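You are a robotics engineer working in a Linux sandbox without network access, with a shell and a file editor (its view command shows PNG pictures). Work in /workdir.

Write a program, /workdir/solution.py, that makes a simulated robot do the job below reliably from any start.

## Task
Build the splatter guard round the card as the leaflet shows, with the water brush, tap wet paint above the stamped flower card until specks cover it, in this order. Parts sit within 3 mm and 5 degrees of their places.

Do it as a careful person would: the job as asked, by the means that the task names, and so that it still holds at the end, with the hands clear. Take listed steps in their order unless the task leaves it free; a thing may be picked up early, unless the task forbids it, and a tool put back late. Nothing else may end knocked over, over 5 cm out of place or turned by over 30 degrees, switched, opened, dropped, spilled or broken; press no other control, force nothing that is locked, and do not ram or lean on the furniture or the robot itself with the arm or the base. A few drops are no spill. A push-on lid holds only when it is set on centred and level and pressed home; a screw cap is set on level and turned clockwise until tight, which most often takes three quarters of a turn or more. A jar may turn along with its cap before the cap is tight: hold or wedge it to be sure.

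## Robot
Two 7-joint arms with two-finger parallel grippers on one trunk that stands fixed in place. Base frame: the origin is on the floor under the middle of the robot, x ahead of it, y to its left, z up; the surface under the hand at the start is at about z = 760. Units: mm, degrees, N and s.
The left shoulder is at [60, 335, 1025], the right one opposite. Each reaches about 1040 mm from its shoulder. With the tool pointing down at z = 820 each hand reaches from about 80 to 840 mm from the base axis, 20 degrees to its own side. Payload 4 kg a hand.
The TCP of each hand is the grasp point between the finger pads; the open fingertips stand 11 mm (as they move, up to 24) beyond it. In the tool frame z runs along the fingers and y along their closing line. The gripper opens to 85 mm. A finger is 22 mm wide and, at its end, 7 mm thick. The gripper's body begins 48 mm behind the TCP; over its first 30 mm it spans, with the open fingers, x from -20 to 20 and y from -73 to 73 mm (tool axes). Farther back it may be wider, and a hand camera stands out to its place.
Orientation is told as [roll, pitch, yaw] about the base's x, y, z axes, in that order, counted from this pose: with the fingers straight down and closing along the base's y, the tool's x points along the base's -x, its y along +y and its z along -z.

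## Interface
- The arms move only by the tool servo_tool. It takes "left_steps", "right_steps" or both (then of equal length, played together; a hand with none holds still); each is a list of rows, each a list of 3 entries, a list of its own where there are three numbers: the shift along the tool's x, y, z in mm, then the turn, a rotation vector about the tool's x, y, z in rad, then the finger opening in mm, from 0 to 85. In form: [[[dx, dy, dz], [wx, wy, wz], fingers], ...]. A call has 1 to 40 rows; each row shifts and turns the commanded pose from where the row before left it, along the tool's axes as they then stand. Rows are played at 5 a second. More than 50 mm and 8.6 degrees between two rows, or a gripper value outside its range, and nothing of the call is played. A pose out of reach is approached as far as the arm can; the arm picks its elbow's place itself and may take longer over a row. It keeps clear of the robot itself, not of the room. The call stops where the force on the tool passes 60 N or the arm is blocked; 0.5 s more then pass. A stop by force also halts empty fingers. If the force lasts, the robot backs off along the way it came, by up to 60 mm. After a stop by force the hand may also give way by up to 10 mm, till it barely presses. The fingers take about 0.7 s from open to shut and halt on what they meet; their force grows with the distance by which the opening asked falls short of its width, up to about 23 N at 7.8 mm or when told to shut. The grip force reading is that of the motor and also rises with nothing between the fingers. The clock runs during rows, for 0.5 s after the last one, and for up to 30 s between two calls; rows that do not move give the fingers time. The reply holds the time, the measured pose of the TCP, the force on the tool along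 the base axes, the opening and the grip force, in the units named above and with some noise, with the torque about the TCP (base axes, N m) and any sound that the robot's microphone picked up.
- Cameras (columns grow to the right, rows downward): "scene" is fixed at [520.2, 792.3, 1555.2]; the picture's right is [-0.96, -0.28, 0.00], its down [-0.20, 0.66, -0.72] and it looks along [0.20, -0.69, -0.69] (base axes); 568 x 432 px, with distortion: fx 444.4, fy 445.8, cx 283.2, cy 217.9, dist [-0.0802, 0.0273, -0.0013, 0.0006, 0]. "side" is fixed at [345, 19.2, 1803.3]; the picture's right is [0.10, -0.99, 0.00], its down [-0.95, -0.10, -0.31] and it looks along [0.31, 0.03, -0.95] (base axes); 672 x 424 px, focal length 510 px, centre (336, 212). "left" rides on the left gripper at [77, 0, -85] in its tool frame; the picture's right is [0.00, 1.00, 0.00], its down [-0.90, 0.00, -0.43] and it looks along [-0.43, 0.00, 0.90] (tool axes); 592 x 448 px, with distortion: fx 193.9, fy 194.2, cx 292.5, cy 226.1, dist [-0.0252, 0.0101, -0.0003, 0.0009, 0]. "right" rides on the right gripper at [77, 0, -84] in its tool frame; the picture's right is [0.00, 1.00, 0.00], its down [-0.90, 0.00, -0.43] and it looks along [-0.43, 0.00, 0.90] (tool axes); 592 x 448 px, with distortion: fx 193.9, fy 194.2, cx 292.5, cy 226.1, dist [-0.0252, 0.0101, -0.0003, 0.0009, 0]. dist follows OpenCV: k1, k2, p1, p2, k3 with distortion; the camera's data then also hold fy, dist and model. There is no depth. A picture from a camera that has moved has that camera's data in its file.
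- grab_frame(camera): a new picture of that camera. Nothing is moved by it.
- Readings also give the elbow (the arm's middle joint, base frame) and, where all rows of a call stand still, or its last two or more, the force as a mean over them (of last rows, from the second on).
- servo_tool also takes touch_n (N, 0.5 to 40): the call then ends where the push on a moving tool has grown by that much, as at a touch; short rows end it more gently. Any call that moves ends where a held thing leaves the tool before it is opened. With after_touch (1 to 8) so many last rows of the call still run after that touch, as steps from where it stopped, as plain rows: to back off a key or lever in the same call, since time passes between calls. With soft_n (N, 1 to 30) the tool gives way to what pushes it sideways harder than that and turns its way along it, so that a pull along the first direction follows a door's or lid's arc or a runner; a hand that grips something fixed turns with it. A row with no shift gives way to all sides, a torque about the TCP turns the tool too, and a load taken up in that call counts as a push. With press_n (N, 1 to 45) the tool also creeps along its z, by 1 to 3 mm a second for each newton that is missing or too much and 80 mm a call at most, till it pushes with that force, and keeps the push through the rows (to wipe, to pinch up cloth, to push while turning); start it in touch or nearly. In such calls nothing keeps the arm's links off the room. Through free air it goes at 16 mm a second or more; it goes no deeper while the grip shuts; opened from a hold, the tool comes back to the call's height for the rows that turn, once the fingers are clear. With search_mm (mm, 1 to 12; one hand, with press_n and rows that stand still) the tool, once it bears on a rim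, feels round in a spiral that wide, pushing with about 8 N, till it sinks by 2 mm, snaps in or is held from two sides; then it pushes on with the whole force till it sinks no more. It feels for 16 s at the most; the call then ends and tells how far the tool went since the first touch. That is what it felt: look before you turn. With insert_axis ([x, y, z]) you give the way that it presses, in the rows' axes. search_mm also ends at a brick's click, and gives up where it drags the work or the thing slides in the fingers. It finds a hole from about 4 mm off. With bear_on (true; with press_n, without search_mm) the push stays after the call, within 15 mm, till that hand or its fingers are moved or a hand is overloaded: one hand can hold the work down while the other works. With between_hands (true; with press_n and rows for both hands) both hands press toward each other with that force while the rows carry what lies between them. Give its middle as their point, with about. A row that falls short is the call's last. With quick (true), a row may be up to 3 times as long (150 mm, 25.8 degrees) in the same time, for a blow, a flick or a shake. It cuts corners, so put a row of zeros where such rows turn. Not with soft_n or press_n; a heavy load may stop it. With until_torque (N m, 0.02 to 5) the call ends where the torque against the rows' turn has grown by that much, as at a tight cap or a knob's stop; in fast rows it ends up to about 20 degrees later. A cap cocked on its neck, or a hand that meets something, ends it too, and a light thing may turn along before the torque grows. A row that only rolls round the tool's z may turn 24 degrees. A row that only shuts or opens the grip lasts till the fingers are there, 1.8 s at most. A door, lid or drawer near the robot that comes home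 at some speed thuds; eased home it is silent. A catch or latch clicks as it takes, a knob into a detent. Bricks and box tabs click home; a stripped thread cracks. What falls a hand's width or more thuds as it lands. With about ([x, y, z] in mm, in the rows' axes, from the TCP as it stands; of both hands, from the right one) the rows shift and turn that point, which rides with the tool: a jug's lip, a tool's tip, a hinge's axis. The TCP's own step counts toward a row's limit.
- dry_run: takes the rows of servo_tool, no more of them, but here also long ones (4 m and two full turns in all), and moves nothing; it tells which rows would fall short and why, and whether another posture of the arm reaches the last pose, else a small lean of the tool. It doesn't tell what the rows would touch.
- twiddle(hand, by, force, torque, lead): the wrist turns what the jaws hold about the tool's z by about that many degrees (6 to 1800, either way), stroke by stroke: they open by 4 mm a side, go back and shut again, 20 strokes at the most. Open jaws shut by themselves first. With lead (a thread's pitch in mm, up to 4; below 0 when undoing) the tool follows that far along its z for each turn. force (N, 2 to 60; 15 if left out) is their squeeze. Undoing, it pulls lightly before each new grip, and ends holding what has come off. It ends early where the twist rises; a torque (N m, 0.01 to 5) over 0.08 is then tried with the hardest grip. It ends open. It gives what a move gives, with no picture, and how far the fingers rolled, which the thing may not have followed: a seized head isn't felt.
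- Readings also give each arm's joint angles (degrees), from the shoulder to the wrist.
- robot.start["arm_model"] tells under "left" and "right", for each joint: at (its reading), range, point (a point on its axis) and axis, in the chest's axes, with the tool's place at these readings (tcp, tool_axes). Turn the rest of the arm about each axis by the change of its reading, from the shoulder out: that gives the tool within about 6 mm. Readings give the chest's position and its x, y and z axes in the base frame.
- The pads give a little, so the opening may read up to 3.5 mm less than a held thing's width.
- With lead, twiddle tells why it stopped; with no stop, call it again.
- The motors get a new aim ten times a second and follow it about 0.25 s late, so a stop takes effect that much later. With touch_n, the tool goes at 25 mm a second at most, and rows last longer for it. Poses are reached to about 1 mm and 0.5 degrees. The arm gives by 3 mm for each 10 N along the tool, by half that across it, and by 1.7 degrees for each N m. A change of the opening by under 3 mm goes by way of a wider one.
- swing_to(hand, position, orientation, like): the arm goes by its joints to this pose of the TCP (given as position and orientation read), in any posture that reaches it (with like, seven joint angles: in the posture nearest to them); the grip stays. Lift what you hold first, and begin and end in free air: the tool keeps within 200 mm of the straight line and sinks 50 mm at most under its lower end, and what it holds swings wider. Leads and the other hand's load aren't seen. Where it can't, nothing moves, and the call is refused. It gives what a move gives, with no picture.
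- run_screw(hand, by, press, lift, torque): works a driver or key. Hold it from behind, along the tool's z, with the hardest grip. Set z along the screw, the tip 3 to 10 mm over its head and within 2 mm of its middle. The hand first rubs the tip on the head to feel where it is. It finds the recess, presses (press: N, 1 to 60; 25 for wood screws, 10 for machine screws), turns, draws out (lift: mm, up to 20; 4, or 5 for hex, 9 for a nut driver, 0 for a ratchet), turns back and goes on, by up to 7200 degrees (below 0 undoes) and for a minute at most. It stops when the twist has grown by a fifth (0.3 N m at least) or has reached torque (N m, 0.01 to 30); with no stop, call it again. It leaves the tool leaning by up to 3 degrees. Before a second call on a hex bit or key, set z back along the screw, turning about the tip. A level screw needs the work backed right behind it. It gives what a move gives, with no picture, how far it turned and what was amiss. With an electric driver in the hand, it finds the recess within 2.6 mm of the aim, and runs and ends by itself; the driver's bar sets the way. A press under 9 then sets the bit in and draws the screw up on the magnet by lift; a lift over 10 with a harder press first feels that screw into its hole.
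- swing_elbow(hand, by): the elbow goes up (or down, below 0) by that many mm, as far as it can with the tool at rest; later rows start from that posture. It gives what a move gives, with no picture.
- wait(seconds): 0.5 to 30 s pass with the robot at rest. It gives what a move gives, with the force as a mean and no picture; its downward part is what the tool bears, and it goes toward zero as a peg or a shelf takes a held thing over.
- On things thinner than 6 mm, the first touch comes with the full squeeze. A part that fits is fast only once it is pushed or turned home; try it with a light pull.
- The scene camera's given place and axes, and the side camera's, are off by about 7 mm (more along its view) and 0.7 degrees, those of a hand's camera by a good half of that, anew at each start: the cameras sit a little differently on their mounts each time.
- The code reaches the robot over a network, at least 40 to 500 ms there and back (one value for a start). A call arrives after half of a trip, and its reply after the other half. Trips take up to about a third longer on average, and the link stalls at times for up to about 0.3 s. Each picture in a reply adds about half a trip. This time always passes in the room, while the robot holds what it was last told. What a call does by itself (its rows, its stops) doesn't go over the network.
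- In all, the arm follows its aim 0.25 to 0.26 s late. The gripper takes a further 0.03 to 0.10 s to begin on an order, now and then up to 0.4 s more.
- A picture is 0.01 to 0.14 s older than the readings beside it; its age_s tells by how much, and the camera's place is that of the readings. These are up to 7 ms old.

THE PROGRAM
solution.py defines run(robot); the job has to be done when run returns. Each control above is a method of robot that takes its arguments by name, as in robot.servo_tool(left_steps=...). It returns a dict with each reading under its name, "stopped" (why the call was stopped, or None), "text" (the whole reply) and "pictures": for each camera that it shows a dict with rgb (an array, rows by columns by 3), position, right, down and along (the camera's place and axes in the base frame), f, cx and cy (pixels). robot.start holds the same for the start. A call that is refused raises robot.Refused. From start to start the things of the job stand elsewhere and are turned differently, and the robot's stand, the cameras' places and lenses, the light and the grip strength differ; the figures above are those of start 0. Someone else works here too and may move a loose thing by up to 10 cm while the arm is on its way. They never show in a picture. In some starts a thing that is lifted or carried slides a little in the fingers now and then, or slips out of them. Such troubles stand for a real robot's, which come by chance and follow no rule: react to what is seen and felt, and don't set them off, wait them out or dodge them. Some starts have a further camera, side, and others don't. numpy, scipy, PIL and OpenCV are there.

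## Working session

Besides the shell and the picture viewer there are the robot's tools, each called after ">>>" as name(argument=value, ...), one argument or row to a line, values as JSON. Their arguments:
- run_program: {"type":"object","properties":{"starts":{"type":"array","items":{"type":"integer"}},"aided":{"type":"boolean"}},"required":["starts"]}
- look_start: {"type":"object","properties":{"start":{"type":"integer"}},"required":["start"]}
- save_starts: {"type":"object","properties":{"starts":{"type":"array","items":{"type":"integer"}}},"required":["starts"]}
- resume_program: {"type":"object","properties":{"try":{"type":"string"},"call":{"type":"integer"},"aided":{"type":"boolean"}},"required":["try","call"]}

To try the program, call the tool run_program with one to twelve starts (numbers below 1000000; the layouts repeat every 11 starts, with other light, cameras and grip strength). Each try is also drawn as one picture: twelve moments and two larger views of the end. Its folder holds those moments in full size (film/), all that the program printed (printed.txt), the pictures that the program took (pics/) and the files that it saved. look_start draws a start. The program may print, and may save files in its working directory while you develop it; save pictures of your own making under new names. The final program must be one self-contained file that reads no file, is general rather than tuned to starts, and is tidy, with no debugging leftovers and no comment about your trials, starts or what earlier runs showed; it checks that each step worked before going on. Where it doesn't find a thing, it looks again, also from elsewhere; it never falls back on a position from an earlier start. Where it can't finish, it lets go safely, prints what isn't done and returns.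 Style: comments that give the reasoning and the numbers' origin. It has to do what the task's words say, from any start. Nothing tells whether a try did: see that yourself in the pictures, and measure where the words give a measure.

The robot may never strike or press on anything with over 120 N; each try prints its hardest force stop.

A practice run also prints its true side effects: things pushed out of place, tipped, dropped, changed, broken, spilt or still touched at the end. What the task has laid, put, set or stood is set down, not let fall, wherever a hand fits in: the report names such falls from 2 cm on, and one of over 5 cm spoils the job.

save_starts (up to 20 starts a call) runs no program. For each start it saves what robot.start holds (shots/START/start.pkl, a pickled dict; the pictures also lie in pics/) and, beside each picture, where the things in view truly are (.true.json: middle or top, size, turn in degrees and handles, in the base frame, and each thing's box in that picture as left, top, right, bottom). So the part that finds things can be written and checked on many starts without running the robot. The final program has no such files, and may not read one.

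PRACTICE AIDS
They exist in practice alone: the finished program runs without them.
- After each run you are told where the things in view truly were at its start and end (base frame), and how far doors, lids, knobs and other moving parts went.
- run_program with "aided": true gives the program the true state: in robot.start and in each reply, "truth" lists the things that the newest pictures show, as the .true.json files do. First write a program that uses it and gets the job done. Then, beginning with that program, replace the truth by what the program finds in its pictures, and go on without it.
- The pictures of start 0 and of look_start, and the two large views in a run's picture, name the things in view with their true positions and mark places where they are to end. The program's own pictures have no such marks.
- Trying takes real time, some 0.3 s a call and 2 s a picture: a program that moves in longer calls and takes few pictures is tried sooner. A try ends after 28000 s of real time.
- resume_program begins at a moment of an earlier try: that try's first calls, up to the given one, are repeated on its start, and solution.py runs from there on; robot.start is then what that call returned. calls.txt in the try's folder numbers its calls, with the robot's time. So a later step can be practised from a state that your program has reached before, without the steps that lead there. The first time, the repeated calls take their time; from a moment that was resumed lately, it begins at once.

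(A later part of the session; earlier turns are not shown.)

```bash
cd /workdir && for s in 121 122 124 125 128 130; do echo "=== $s"; grep -nE "ROUND|specks|tap pose|held|before|after|nozzle|Trouble|Error|line " runs/067_start$s/log.txt | cut -c1-190; done
```

```text
=== 121
86:  tap pose (-40, 125) 130
90:  tap pose (-40, 125) 130
97:  nozzle -17.5 0.72773767
98:  held (array([18.11,  0.58,  0.78]), array([119.4 ,   0.41,  -0.18]))
111:  tap pose (-55, 12) 130
115:ROUND 0 (-55, 12)
116:  tap pose (-55, 12) 130
119:  nozzle 23.0 1.1169181
120:  tap pose (-40, 125) 130
129:  nozzle 20.0 1.5279417
130:  held (array([-1.18,  0.37, -0.21]), array([99.73,  0.04,  0.65]))
142:  before (array([-1.53,  0.44, -0.2 ]), array([100.13,   0.78,   0.09])) 4.6
145:  after 4.8 (array([ 0.2 ,  0.24, -3.25]), array([101.13,  -0.6 ,  -4.92]))
147:  tap pose (-40, 125) 130
151:  specks 0 new 0 mid [0. 0.] sd [0. 0.] cells [[0, 0, 0, 0, 0, 0], [0, 0, 0, 0, 0, 0], [0, 0, 0, 0, 0, 0]] shares [[7, 9, 9, 9, 9, 0], [3, 9, 9, 9, 9, 9], [6, 9, 9, 9, 9, 9]]
152:  tap pose (-40, 125) 130
156:  tap pose (-40, 125) 130
164:  nozzle -18.5 0.94194484
165:  held (array([17.69, -0.31, -0.13]), array([119.34,  -0.18,   0.36]))
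172:ROUND 1 (45, 12)
173:  tap pose (45, 12) 150
176:  nozzle 19.5 1.6555407
177:  tap pose (-40, 125) 130
185:  nozzle 19.5 1.5879333
186:  held (array([-1.54, -0.47, -0.07]), array([99.87,  0.85,  0.66]))
200:  before (array([-1.53,  0.12,  0.38]), array([99.94,  0.04,  1.17])) 7.9
203:  after 7.7 (array([0.76, 0.03, 0.4 ]), array([101.88,  -0.5 ,  -9.09]))
205:  tap pose (-40, 125) 130
209:  specks 0 new 0 mid [0. 0.] sd [0. 0.] cells [[0, 0, 0, 0, 0, 0], [0, 0, 0, 0, 0, 0], [0, 0, 0, 0, 0, 0]] shares [[7, 9, 9, 9, 9, 0], [3, 9, 9, 9, 9, 9], [6, 9, 9, 9, 9, 9]]
210:  tap pose (-40, 125) 130
214:  tap pose (-40, 125) 130
221:  nozzle 2.0 1.5803888
222:  held (array([-0.8 , -0.29, -0.23]), array([100.24,   0.55,  -0.56]))
231:ROUND 2 (-20, 12)
232:  tap pose (-20, 12) 155
235:  nozzle 0.0 1.2393944
236:  before (array([-1.26,  0.29,  0.42]), array([100.03,  -0.1 ,  -0.2 ])) 5.9
239:  after 5.6 (array([ 1.47, -0.22, -3.43]), array([103.14,  -0.22,  -6.08]))
241:  tap pose (-40, 125) 130
245:  specks 0 new 0 mid [0. 0.] sd [0. 0.] cells [[0, 0, 0, 0, 0, 0], [0, 0, 0, 0, 0, 0], [0, 0, 0, 0, 0, 0]] shares [[7, 9, 9, 9, 9, 0], [3, 9, 9, 9, 9, 9], [7, 9, 9, 9, 9, 9]]
246:  tap pose (-40, 125) 130
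250:  tap pose (-40, 125) 130
257:  nozzle 2.5 1.3148689
258:  held (array([-0.88, -0.55, -0.38]), array([100.53,   0.76,   0.44]))
271:  tap pose (80, 12) 140
275:ROUND 0 (80, 12)
276:  tap pose (80, 12) 140
279:  nozzle 0.0 1.0046148
280:  before (array([-1.05, -0.15, -0.45]), array([100.61,   0.05,   0.05])) 4.6
283:  after 4.4 (array([ 1.09, -0.37, -6.25]), array([102.54,  -0.5 ,  -1.75]))
285:  tap pose (-40, 125) 130
289:  specks 11 new 11 mid [39. 16.] sd [28. 11.] cells [[0, 0, 0, 0, 0, 0], [0, 0, 0, 0, 0, 2], [0, 0, 0, 4, 3, 2]] shares [[6, 9, 9, 9, 9, 0], [3, 9, 9, 9, 9, 9], [7, 9, 9, 9, 9, 9]]
290:  tap pose (-40, 125) 130
294:  tap pose (-40, 125) 130
301:  nozzle 1.5 1.4096427
302:  held (array([-1.1 ,  0.13, -0.33]), array([100.74,   0.6 ,  -1.06]))
315:ROUND 1 (10, 12)
316:  tap pose (10, 12) 160
319:  nozzle -0.5 1.3795478
320:  before (array([-0.61, -0.09, -0.33]), array([100.3 ,  -0.08,   0.74])) 6.2
323:  after 5.4 (array([ 0.96, -0.35, -2.51]), array([101.48,  -0.05,  -9.41]))
325:  tap pose (-40, 125) 130
329:  specks 42 new 33 mid [-21.  18.] sd [39. 17.] cells [[0, 0, 1, 1, 1, 0], [0, 0, 7, 1, 3, 1], [1, 9, 8, 4, 2, 3]] shares [[7, 9, 9, 9, 9, 0], [3, 9, 9, 9, 9, 9], [7, 9, 9, 9, 9, 9]]
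330:  tap pose (-40, 125) 130
334:  tap pose (-40, 125) 130
342:  nozzle -18.0 0.76655555
343:  held (array([18.57, -0.89, -0.79]), array([119.41,   0.35,  -0.26]))
353:ROUND 2 (-75, 12)
354:  tap pose (-75, 12) 130
357:  nozzle 19.0 1.3338311
358:  tap pose (-40, 125) 130
365:  nozzle 20.5 1.48295
366:  held (array([-1.09, -0.27, -0.88]), array([99.57,  0.23,  0.77]))
379:  before (array([-1.85, -0.17, -0.3 ]), array([99.05, -1.08,  1.06])) 6.2
382:  after 5.3 (array([ 0.63, -0.2 , -1.42]), array([101.72,  -0.3 ,   1.78]))
384:  tap pose (-40, 125) 130
388:  specks 49 new 5 mid [76.  6.] sd [42. 17.] cells [[0, 0, 1, 1, 1, 0], [0, 0, 8, 2, 3, 4], [1, 9, 8, 4, 3, 4]] shares [[7, 9, 9, 9, 9, 0], [3, 9, 9, 9, 9, 9], [7, 9, 9, 9, 9, 9]]
389:  tap pose (-40, 125) 130
393:  tap pose (-40, 125) 130
401:  nozzle 1.5 1.3294296
402:  held (array([-0.8 , -0.76, -0.64]), array([99.85, -0.25,  0.8 ]))
421:  tap pose (-65, 12) 130
425:ROUND 0 (-65, 12)
426:  tap pose (-65, 12) 130
429:  nozzle -1.0 1.3023202
430:  before (array([-0.83, -0.28, -0.73]), array([100.89,  -1.44,   0.11])) 5.0
433:  after 4.2 (array([ 2.03,  0.36, -3.27]), array([102.45,   0.33,   8.64]))
435:  tap pose (-40, 125) 130
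439:  specks 69 new 28 mid [-58.   3.] sd [33. 20.] cells [[2, 3, 1, 2, 1, 0], [2, 8, 7, 3, 3, 1], [3, 12, 10, 5, 3, 3]] shares [[7, 9, 9, 9, 9, 0], [3, 9, 9, 9, 9, 9], [7, 9, 9, 9, 9, 9]]
440:  tap pose (-40, 125) 130
444:  tap pose (-40, 125) 130
451:  nozzle -17.5 0.70899105
452:  held (array([18.36,  0.29, -0.74]), array([120.02,   0.29,  -0.35]))
465:ROUND 1 (70, 12)
466:  tap pose (70, 12) 140
469:  nozzle 20.5 1.2626255
470:  tap pose (-40, 125) 130
479:  nozzle 19.5 1.3714302
480:  held (array([-0.93,  0.51,  0.16]), array([99.92,  1.11,  0.48]))
489:  before (array([-0.92,  0.04, -0.45]), array([99.93,  0.7 , -0.13])) 5.0
492:  after 4.9 (array([ 1.12,  0.21, -3.26]), array([102.62,   0.34,  -8.2 ]))
494:  tap pose (-40, 125) 130
498:  specks 84 new 14 mid [40.  3.] sd [29. 21.] cells [[2, 5, 1, 2, 5, 0], [2, 6, 8, 4, 4, 4], [2, 12, 9, 9, 4, 5]] shares [[7, 9, 9, 9, 9, 0], [4, 9, 9, 9, 9, 9], [7, 9, 9, 9, 9, 9]]
499:  tap pose (-40, 125) 130
503:  tap pose (-40, 125) 130
510:  nozzle -17.0 0.77080965
511:  held (array([18.21,  0.46, -0.36]), array([119.31,  -0.07,  -0.08]))
518:ROUND 2 (0, 12)
519:  tap pose (0, 12) 160
522:  nozzle 19.0 1.4061084
523:  tap pose (-40, 125) 130
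531:  nozzle 19.0 1.50531
532:  held (array([-1.25,  0.39, -0.45]), array([100.22,   0.23,   0.93]))
542:  before (array([-1.97, -0.52, -0.04]), array([99.13, -1.27,  0.28])) 5.8
545:  after 5.0 (array([ 0.97, -0.02, -1.99]), array([100.89,  -0.37, -12.98]))
547:  tap pose (-40, 125) 130
551:  specks 84 new 1 mid [-26.  -1.] sd [0. 0.] cells [[2, 5, 1, 2, 4, 0], [3, 5, 9, 5, 5, 4], [2, 12, 9, 8, 4, 4]] shares [[7, 9, 9, 9, 9, 0], [3, 9, 9, 9, 9, 9], [7, 9, 9, 9, 9, 9]]
=== 122
86:  tap pose (-40, 125) 130
90:  tap pose (-40, 125) 130
98:  nozzle -18.0 1.201314
99:  held (array([17.91,  0.15, -0.11]), array([119.75,  -0.56,  -0.9 ]))
112:  tap pose (80, 12) 145
116:ROUND 0 (80, 12)
117:  tap pose (80, 12) 145
120:  nozzle 15.5 1.5478249
121:  tap pose (-40, 125) 130
129:  nozzle 20.5 1.57441
130:  held (array([-2.48,  0.14,  0.38]), array([99.36, -0.11, -0.49]))
140:  before (array([-1.56, -0.29,  0.08]), array([98.68,  0.32, -0.28])) 6.5
143:  after 6.5 (array([ 1.23, -0.06, -2.65]), array([102.1 ,  -0.33, -11.91]))
145:  tap pose (-40, 125) 130
149:  specks 21 new 21 mid [49. 18.] sd [21. 14.] cells [[0, 0, 0, 0, 1, 0], [0, 0, 0, 1, 4, 2], [0, 0, 0, 2, 8, 3]] shares [[8, 9, 9, 9, 9, 0], [4, 9, 9, 9, 9, 9], [8, 9, 9, 9, 9, 9]]
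150:  tap pose (-40, 125) 130
154:  tap pose (-40, 125) 130
161:  nozzle 2.0 1.2883952
162:  held (array([-0.75, -0.56, -0.47]), array([100.48,   0.02,   0.55]))
171:ROUND 1 (-20, 12)
172:  tap pose (-20, 12) 160
175:  nozzle 0.0 1.4358156
176:  before (array([-2.06,  0.03, -0.01]), array([99.35,  0.69,  0.83])) 5.4
179:  after 5.2 (array([-1.44,  0.21, -3.98]), array([99.02, -0.08,  7.53]))
181:  tap pose (-40, 125) 130
185:  specks 35 new 15 mid [-43.  10.] sd [34. 13.] cells [[0, 0, 1, 0, 1, 0], [0, 5, 2, 1, 4, 3], [0, 5, 1, 2, 7, 3]] shares [[8, 9, 9, 9, 9, 0], [4, 9, 9, 9, 9, 9], [8, 9, 9, 9, 9, 9]]
186:  tap pose (-40, 125) 130
190:  tap pose (-40, 125) 130
197:  nozzle -1.0 1.4109926
198:  held (array([-0.94,  0.83, -0.92]), array([99.96, -0.62,  0.06]))
205:ROUND 2 (10, 12)
206:  tap pose (10, 12) 165
209:  nozzle -1.0 1.3216991
210:  before (array([-0.97, -0.42, -0.34]), array([99.88, -0.54,  0.04])) 5.2
213:  after 5.4 (array([-0.62, -0.16, -2.56]), array([101.23,  -0.94,  -2.92]))
215:  tap pose (-40, 125) 130
219:  specks 38 new 4 mid [46.  2.] sd [37. 11.] cells [[0, 0, 1, 0, 1, 0], [0, 4, 3, 1, 4, 5], [0, 5, 1, 3, 7, 3]] shares [[8, 9, 9, 9, 9, 0], [4, 9, 9, 9, 9, 9], [8, 9, 9, 9, 9, 9]]
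220:  tap pose (-40, 125) 130
224:  tap pose (-40, 125) 130
232:  nozzle 1.0 1.4231298
233:  held (array([-1.44,  0.03, -0.65]), array([99.98,  0.35,  0.13]))
250:  tap pose (45, 12) 160
258:  File "solution.py", line 2238, in run
261:  File "solution.py", line 2031, in into_fork
264:  File "solution.py", line 1213, in travel
265:    raise Trouble(f"the {hand} arm does not reach")
266:<run_path>.Trouble: the left arm does not reach
=== 124
90:  tap pose (-40, 125) 130
94:  tap pose (-40, 125) 130
102:  nozzle -18.5 1.0935817
103:  held (array([17.15, -0.05, -0.3 ]), array([119.14,   0.85,  -0.09]))
116:  tap pose (-20, 12) 165
120:ROUND 0 (-20, 12)
121:  tap pose (-20, 12) 165
124:  nozzle 24.5 0.80811834
125:  tap pose (-40, 125) 130
136:  nozzle 20.0 1.4355819
137:  held (array([-2.09,  0.93, -0.12]), array([99.33,  0.98,  0.4 ]))
146:  before (array([-1.52,  0.13, -0.59]), array([99.9 ,  0.45, -0.27])) 6.1
149:  after 5.1 (array([ 1.89,  0.34, -4.04]), array([102.38,  -0.45,   7.17]))
151:  tap pose (-40, 125) 130
155:  specks 1 new 1 mid [26. 34.] sd [0. 0.] cells [[0, 0, 0, 0, 0, 0], [0, 0, 0, 0, 0, 0], [0, 0, 0, 1, 0, 0]] shares [[8, 9, 9, 9, 9, 0], [4, 9, 9, 9, 9, 9], [8, 9, 9, 9, 9, 9]]
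156:  tap pose (-40, 125) 130
160:  tap pose (-40, 125) 130
167:  nozzle 3.0 1.2639871
168:  held (array([-1.41, -0.53, -1.02]), array([99.59,  0.74,  0.4 ]))
175:ROUND 1 (-55, 12)
176:  tap pose (-55, 12) 130
179:  nozzle 0.0 1.744288
180:  before (array([-1.96, -0.25, -0.28]), array([99.27, -0.33,  0.76])) 4.4
183:  after 5.4 (array([ 3.67,  0.09, -3.6 ]), array([104.35,   1.45, -12.07]))
185:  tap pose (-40, 125) 130
189:  specks 4 new 3 mid [-75.   0.] sd [10. 16.] cells [[0, 1, 0, 0, 0, 0], [1, 0, 0, 0, 0, 0], [1, 0, 0, 1, 0, 0]] shares [[8, 9, 9, 9, 9, 0], [4, 9, 9, 9, 9, 9], [8, 9, 9, 9, 9, 9]]
190:  tap pose (-40, 125) 130
194:  tap pose (-40, 125) 130
202:  nozzle 5.0 1.6423798
203:  held (array([-1.3 ,  0.09, -1.37]), array([99.75,  0.33,  0.55]))
211:ROUND 2 (-75, 12)
212:  tap pose (-75, 12) 130
215:  nozzle 0.5 1.50435
216:  before (array([-0.98, -0.08, -1.39]), array([99.44,  0.91,  0.44])) 6.3
219:  after 6.4 (array([ 1.79,  0.33, -4.13]), array([101.65,   0.77, -15.78]))
221:  tap pose (-40, 125) 130
225:  specks 7 new 3 mid [-42. -28.] sd [52. 17.] cells [[0, 2, 0, 0, 1, 0], [2, 0, 0, 0, 0, 0], [1, 0, 0, 1, 0, 0]] shares [[8, 9, 9, 9, 9, 0], [4, 9, 9, 9, 9, 9], [8, 9, 9, 9, 9, 9]]
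226:  tap pose (-40, 125) 130
230:  tap pose (-40, 125) 130
237:  nozzle -15.0 0.76794815
238:  held (array([16.8 ,  0.12, -1.12]), array([118.02,   0.53,   0.53]))
251:  tap pose (80, 12) 150
255:ROUND 0 (80, 12)
256:  tap pose (80, 12) 150
259:  nozzle 11.0 1.7807634
260:  tap pose (-40, 125) 130
268:  nozzle 18.0 1.5924618
269:  held (array([-1.12, -0.16, -0.48]), array([100.29,   0.44,   0.09]))
278:  before (array([-0.52,  0.07, -0.71]), array([99.91,  0.43,  0.72])) 4.7
281:  after 5.2 (array([ 5.97,  0.16, -5.9 ]), array([106.17,   0.21,   6.14]))
283:  tap pose (-40, 125) 130
287:  specks 3 new 1 mid [-13.  38.] sd [0. 0.] cells [[0, 0, 0, 0, 0, 0], [1, 0, 0, 0, 0, 0], [0, 0, 1, 1, 0, 0]] shares [[8, 9, 9, 9, 9, 0], [4, 9, 9, 9, 9, 9], [8, 9, 9, 9, 9, 9]]
288:  tap pose (-40, 125) 130
292:  tap pose (-40, 125) 130
299:  nozzle 7.0 1.2877467
300:  held (array([-0.59,  0.32, -0.64]), array([100.26,  -0.5 ,  -0.43]))
307:ROUND 1 (10, 12)
308:  tap pose (10, 12) 170
311:  nozzle 0.0 1.4451094
312:  before (array([-0.75, -0.07, -0.4 ]), array([100.1 ,  -0.5 ,  -0.39])) 5.2
315:  after 5.3 (array([ 2.15,  0.21, -2.86]), array([103.56,   0.69,  -2.27]))
317:  tap pose (-40, 125) 130
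321:  specks 3 new 0 mid [0. 0.] sd [0. 0.] cells [[0, 1, 0, 0, 0, 0], [1, 0, 0, 0, 0, 0], [0, 0, 0, 1, 0, 0]] shares [[7, 9, 9, 9, 9, 0], [3, 9, 9, 9, 9, 9], [8, 9, 9, 9, 9, 9]]
322:  tap pose (-40, 125) 130
326:  tap pose (-40, 125) 130
334:  nozzle 3.5 1.4199765
335:  held (array([-1.31,  0.86,  0.06]), array([99.54,  0.67,  0.1 ]))
342:ROUND 2 (45, 12)
343:  tap pose (45, 12) 165
346:  nozzle 0.0 1.4977632
347:  before (array([-0.8 ,  0.14,  0.2 ]), array([99.82,  1.07,  0.58])) 5.9
350:  after 5.9 (array([ 1.27, -0.64, -2.23]), array([102.52,  -0.08, -10.2 ]))
352:  tap pose (-40, 125) 130
356:  specks 3 new 0 mid [0. 0.] sd [0. 0.] cells [[0, 1, 0, 0, 0, 0], [1, 0, 0, 0, 0, 0], [1, 0, 0, 0, 0, 0]] shares [[8, 9, 9, 9, 9, 0], [4, 9, 9, 9, 9, 9], [8, 9, 9, 9, 9, 9]]
357:  tap pose (-40, 125) 130
361:  tap pose (-40, 125) 130
368:  nozzle 2.0 1.3092749
369:  held (array([-0.97,  0.18, -0.64]), array([100.25,   0.57,   0.96]))
382:  tap pose (70, 12) 155
386:ROUND 0 (70, 12)
387:  tap pose (70, 12) 155
390:  nozzle 12.5 1.5946074
391:  tap pose (-40, 125) 130
399:  nozzle -19.5 1.0598462
400:  held (array([18.55, -0.03, -0.56]), array([119.77,  -0.57,   0.73]))
408:  before (array([18.13,  0.1 , -0.68]), array([120.12,   1.01,   0.05])) 6.1
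411:  after 6.6 (array([23.16, -0.43, -3.83]), array([124.21,  -0.22,  -7.49]))
413:  tap pose (-40, 125) 130
417:  specks 35 new 32 mid [52.  6.] sd [17. 13.] cells [[0, 1, 0, 0, 3, 0], [1, 0, 0, 6, 12, 4], [0, 0, 0, 1, 6, 1]] shares [[8, 9, 9, 9, 9, 0], [4, 9, 9, 9, 9, 9], [8, 9, 9, 9, 9, 9]]
418:  tap pose (-40, 125) 130
422:  tap pose (-40, 125) 130
429:  nozzle 23.0 1.6651313
430:  held (array([ 0.36, -0.11, -0.29]), array([101.78,   0.08,   0.03]))
443:ROUND 1 (0, 12)
444:  tap pose (0, 12) 165
447:  nozzle 1.0 1.2963142
448:  before (array([ 1.18, -0.13, -0.44]), array([102.03,  -0.72,   0.08])) 4.5
451:  after 5.7 (array([ 3.35,  0.18, -2.97]), array([103.85,  -0.45, -13.49]))
453:  tap pose (-40, 125) 130
457:  specks 59 new 24 mid [-14.   6.] sd [22. 18.] cells [[0, 1, 2, 2, 3, 0], [1, 0, 6, 11, 11, 5], [0, 3, 4, 3, 6, 1]] shares [[8, 9, 9, 9, 9, 0], [4, 9, 7, 9, 9, 9], [8, 9, 9, 9, 9, 9]]
458:  tap pose (-40, 125) 130
462:  tap pose (-40, 125) 130
470:  nozzle -14.5 0.74791765
471:  held (array([17.1 ,  0.15, -0.48]), array([118.52,   0.55,  -0.11]))
478:ROUND 2 (-65, 12)
479:  tap pose (-65, 12) 130
482:  nozzle 19.5 1.5840614
483:  tap pose (-40, 125) 130
490:  nozzle 18.0 1.579942
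491:  held (array([-1.19, -0.27, -0.04]), array([100.23,  -0.14,   0.4 ]))
499:  before (array([-1.33, -0.19,  0.18]), array([100.33,  -1.19,   0.25])) 6.0
502:  after 6.0 (array([ 2.49, -0.34, -2.25]), array([102.57,   0.39, -14.64]))
504:  tap pose (-40, 125) 130
508:  specks 62 new 5 mid [-71.  -8.] sd [29. 14.] cells [[0, 0, 2, 2, 3, 0], [4, 0, 7, 10, 10, 5], [1, 3, 5, 3, 6, 1]] shares [[8, 9, 9, 9, 9, 0], [4, 9, 7, 9, 9, 9], [8, 9, 9, 9, 9, 9]]
=== 125
85:  tap pose (-40, 125) 130
89:  tap pose (-40, 125) 130
96:  nozzle -18.0 0.7175176
97:  held (array([18.77,  0.7 ,  0.14]), array([120.42,   0.37,   0.47]))
110:  tap pose (45, 12) 160
114:ROUND 0 (45, 12)
115:  tap pose (45, 12) 160
118:  nozzle 17.0 1.425791
119:  tap pose (-40, 125) 130
126:  nozzle 20.0 1.7421091
127:  held (array([-1.11, -0.36, -0.65]), array([100.12,   0.3 ,   0.59]))
135:  before (array([-0.72, -0.39,  0.14]), array([100.13,  -0.26,   0.15])) 5.3
138:  after 4.6 (array([ 2.37, -0.02, -3.46]), array([103.82,  -0.83,   1.09]))
140:  tap pose (-40, 125) 130
144:  specks 0 new 0 mid [0. 0.] sd [0. 0.] cells [[0, 0, 0, 0, 0, 0], [0, 0, 0, 0, 0, 0], [0, 0, 0, 0, 0, 0]] shares [[8, 9, 9, 9, 9, 0], [4, 9, 9, 9, 9, 9], [8, 9, 9, 9, 9, 9]]
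145:  tap pose (-40, 125) 130
149:  tap pose (-40, 125) 130
152:#97 t188.8  R4 [627.6, 396.0, 901.2] F[0.4, 0.3, -1.0] w12.4  {'stopped': 'stopped in row 4 (right hand): the held thing left the tool; the commanded '} 
154:#98 t189.6  L2 [577.8, 459.5, 916.3] F[0.5, -0.1, 0.2] w28.7  {'stopped': 'stopped in row 1 (right hand): the held thing left the tool; the commanded '} 
156:  File "solution.py", line 2236, in run
159:  File "solution.py", line 2049, in regrip
162:  File "solution.py", line 1389, in grip
165:  File "solution.py", line 1193, in move
166:    raise Trouble(f"the {hand} hand was stopped: {stopped}")
167:<run_path>.Trouble: the left hand was stopped: stopped in row 1 (right hand): the held thing left the tool; the commanded pose is now the measured one
=== 128
87:  tap pose (-40, 125) 130
91:  tap pose (-40, 125) 130
99:  nozzle -18.0 1.1722574
100:  held (array([17.71,  0.  , -0.21]), array([119.32,   0.74,  -0.84]))
115:  tap pose (-55, 12) 130
119:ROUND 0 (-55, 12)
120:  tap pose (-55, 12) 130
123:  nozzle -17.5 0.46714664
124:  tap pose (-40, 125) 130
132:  nozzle 19.0 1.6461399
133:  held (array([-1.29, -0.16,  0.79]), array([99.75, -0.09, -0.3 ]))
142:  before (array([-2.17,  0.33, -0.21]), array([98.87,  0.5 , -0.89])) 4.8
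145:  after 6.1 (array([ 2.48, -0.03, -3.41]), array([103.14,  -0.83,  -2.39]))
147:  tap pose (-40, 125) 130
151:  specks 31 new 31 mid [-49.   1.] sd [44. 18.] cells [[1, 5, 0, 0, 0, 0], [2, 6, 3, 3, 1, 1], [4, 2, 1, 1, 1, 0]] shares [[8, 9, 9, 9, 9, 0], [4, 9, 9, 9, 9, 9], [8, 9, 9, 9, 9, 9]]
152:  tap pose (-40, 125) 130
156:  tap pose (-40, 125) 130
164:  nozzle 3.0 1.2646947
165:  held (array([-0.63,  0.72, -0.86]), array([100.04,  -0.29,  -0.25]))
176:ROUND 1 (-75, 12)
177:  tap pose (-75, 12) 130
180:  nozzle -1.5 1.6039429
181:  before (array([-1.27, -0.38,  0.04]), array([99.58, -0.41, -0.17])) 4.9
184:  after 5.2 (array([ 0.98, -0.45, -2.99]), array([102.39,  -0.28,  -2.41]))
186:  tap pose (-40, 125) 130
190:  specks 39 new 10 mid [-68.   7.] sd [31.  9.] cells [[1, 5, 0, 0, 0, 0], [5, 8, 5, 3, 1, 1], [4, 2, 1, 2, 1, 0]] shares [[8, 9, 9, 9, 9, 0], [4, 9, 9, 9, 9, 9], [8, 9, 9, 9, 9, 9]]
191:  tap pose (-40, 125) 130
195:  tap pose (-40, 125) 130
202:  nozzle 1.5 1.2760742
203:  held (array([-1.03,  0.61, -0.77]), array([100.44,   0.12,  -0.02]))
210:ROUND 2 (45, 12)
211:  tap pose (45, 12) 165
214:  nozzle 0.5 1.53968
215:  before (array([-1.07, -0.03, -0.59]), array([100.34,   0.14,   0.4 ])) 5.2
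218:  after 4.8 (array([ 1.44, -0.22, -2.54]), array([102.29,  -0.38,  -2.52]))
220:  tap pose (-40, 125) 130
224:  specks 55 new 18 mid [36. -2.] sd [34. 16.] cells [[1, 5, 0, 1, 1, 0], [6, 8, 5, 5, 7, 2], [3, 2, 2, 5, 2, 0]] shares [[8, 9, 9, 9, 9, 0], [4, 9, 9, 9, 9, 9], [8, 9, 9, 9, 9, 9]]
225:  tap pose (-40, 125) 130
229:  tap pose (-40, 125) 130
236:  nozzle -18.0 0.82649493
237:  held (array([18.68, -0.13, -0.94]), array([119.9 ,   0.24,   0.54]))
252:  tap pose (-20, 12) 165
256:ROUND 0 (-20, 12)
257:  tap pose (-20, 12) 165
260:  nozzle 21.5 0.76648784
261:  tap pose (-40, 125) 130
268:  nozzle 20.0 1.6159475
269:  held (array([-0.88,  0.3 , -0.8 ]), array([99.55,  0.34,  0.65]))
277:  before (array([-1.33, -0.04, -0.72]), array([99.89, -0.18,  1.05])) 5.3
280:  after 6.1 (array([ 0.98, -0.45, -3.48]), array([101.39,   0.46,   7.37]))
282:  tap pose (-40, 125) 130
286:  specks 89 new 37 mid [-30.   4.] sd [24. 17.] cells [[1, 7, 6, 1, 1, 0], [7, 16, 12, 7, 7, 2], [4, 7, 4, 4, 3, 0]] shares [[8, 9, 9, 9, 9, 0], [3, 9, 9, 9, 9, 9], [8, 9, 9, 9, 9, 9]]
287:  tap pose (-40, 125) 130
291:  tap pose (-40, 125) 130
298:  nozzle -18.0 0.74377394
299:  held (array([18.91, -0.37, -1.09]), array([120.14,   0.32,   0.2 ]))
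306:ROUND 1 (80, 12)
307:  tap pose (80, 12) 145
310:  nozzle 19.5 1.6223702
311:  tap pose (-40, 125) 130
318:  nozzle 20.0 1.5959613
319:  held (array([-1.21,  0.15, -0.42]), array([100.21,   0.29,   0.17]))
327:  before (array([-0.83,  0.12, -0.34]), array([99.79,  0.86,  0.25])) 5.0
330:  after 6.0 (array([-1.24, -0.08, -2.18]), array([100.22,  -0.82,  -4.41]))
332:  tap pose (-40, 125) 130
336:  specks 92 new 4 mid [65. 18.] sd [16. 19.] cells [[1, 7, 6, 1, 2, 0], [6, 15, 13, 8, 7, 2], [4, 7, 4, 3, 5, 1]] shares [[8, 9, 9, 9, 9, 0], [4, 9, 9, 9, 9, 9], [8, 9, 9, 9, 9, 9]]
337:  tap pose (-40, 125) 130
341:  tap pose (-40, 125) 130
348:  nozzle 0.0 1.6149998
349:  held (array([-1.08,  0.08, -0.75]), array([100.15,   0.06,   0.64]))
358:ROUND 2 (10, 12)
359:  tap pose (10, 12) 170
362:  nozzle -1.0 1.6582725
363:  before (array([-1.67, -0.18, -0.8 ]), array([100.35,  -1.  ,   0.63])) 4.6
366:  after 4.8 (array([ 0.26, -0.24, -2.48]), array([101.87,   0.77,  -0.18]))
368:  tap pose (-40, 125) 130
372:  specks 92 new 3 mid [27. 12.] sd [11.  8.] cells [[1, 7, 6, 1, 2, 0], [6, 14, 13, 9, 7, 2], [3, 7, 4, 5, 4, 1]] shares [[7, 9, 9, 9, 9, 0], [4, 9, 9, 9, 9, 9], [9, 9, 9, 9, 9, 9]]
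373:  tap pose (-40, 125) 130
377:  tap pose (-40, 125) 130
386:  nozzle -17.0 0.8751347
387:  held (array([17.89,  0.25, -0.35]), array([119.12,   0.79,   0.96]))
402:  tap pose (0, 12) 165
406:ROUND 0 (0, 12)
407:  tap pose (0, 12) 165
410:  nozzle 24.5 1.1859324
411:  tap pose (-40, 125) 130
422:  nozzle 20.0 1.5631049
423:  held (array([-2.39,  1.06, -0.34]), array([99.02,  1.63,  0.71]))
433:  before (array([-1.69, -0.47, -0.2 ]), array([99.12,  0.91, -0.91])) 5.6
436:  after 7.4 (array([ 3.18,  0.26, -4.1 ]), array([103.05,  -1.58,  10.38]))
438:  tap pose (-40, 125) 130
442:  specks 132 new 43 mid [-24.   8.] sd [36. 22.] cells [[1, 9, 14, 2, 2, 0], [7, 16, 17, 10, 9, 3], [5, 17, 9, 5, 4, 2]] shares [[8, 9, 9, 9, 9, 0], [4, 9, 9, 9, 9, 9], [8, 9, 9, 9, 9, 9
443:  tap pose (-40, 125) 130
447:  tap pose (-40, 125) 130
456:  nozzle 4.0 1.4936779
457:  held (array([-0.98,  0.83, -1.49]), array([100.05,   0.74,   0.99]))
464:ROUND 1 (70, 12)
465:  tap pose (70, 12) 150
468:  nozzle 14.0 1.7590377
469:  tap pose (-40, 125) 130
476:  nozzle -19.0 0.9414301
477:  held (array([17.39, -0.07, -0.39]), array([118.81,   0.43,   0.  ]))
485:  before (array([17.99,  0.37, -1.16]), array([118.65,  -0.33,  -0.05])) 4.3
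488:  after 6.2 (array([23.81, -0.65, -4.08]), array([124.66,  -1.13,  -0.95]))
490:  tap pose (-40, 125) 130
494:  specks 146 new 15 mid [54.  6.] sd [25. 22.] cells [[1, 9, 15, 3, 3, 0], [7, 16, 17, 11, 14, 5], [4, 16, 9, 6, 7, 3]] shares [[8, 9, 9, 9, 9, 0], [4, 9, 9, 9, 9, 9], [8, 9, 9, 9, 9, 9]
495:  tap pose (-40, 125) 130
499:  tap pose (-40, 125) 130
506:  nozzle 24.0 1.7546985
507:  held (array([ 0.54,  0.06, -0.36]), array([101.96,   0.43,   0.35]))
515:ROUND 2 (-65, 12)
516:  tap pose (-65, 12) 130
519:  nozzle 2.0 1.6525068
520:  before (array([0.69, 0.06, 0.28]), array([101.74,   0.36,  -0.24])) 6.2
523:  after 5.9 (array([ 2.31,  0.12, -1.39]), array([103.19,  -0.21, -10.61]))
525:  tap pose (-40, 125) 130
529:  specks 146 new 5 mid [-69.   7.] sd [ 9. 12.] cells [[2, 9, 13, 3, 3, 0], [8, 17, 17, 10, 13, 4], [6, 16, 9, 6, 6, 4]] shares [[8, 9, 9, 9, 9, 0], [4, 9, 9, 9, 9, 9], [8, 9, 9, 9, 9, 9
=== 130
71:#41 t89.8  R6 [557.6, 17.1, 830.9] F[-0.5, 0.6, -0.3] w10.1  {'stopped': 'stopped in row 6 (right hand): the held thing left the tool; the commanded '} 
74:  File "solution.py", line 2231, in run
77:  File "solution.py", line 1430, in fetch
80:  File "solution.py", line 1415, in lift
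83:  File "solution.py", line 1191, in move
86:  File "solution.py", line 1201, in check_holds
87:    raise Trouble(f"the {thing.shape.name} left the {hand} hand")
88:<run_path>.Trouble: the brush left the right hand
```

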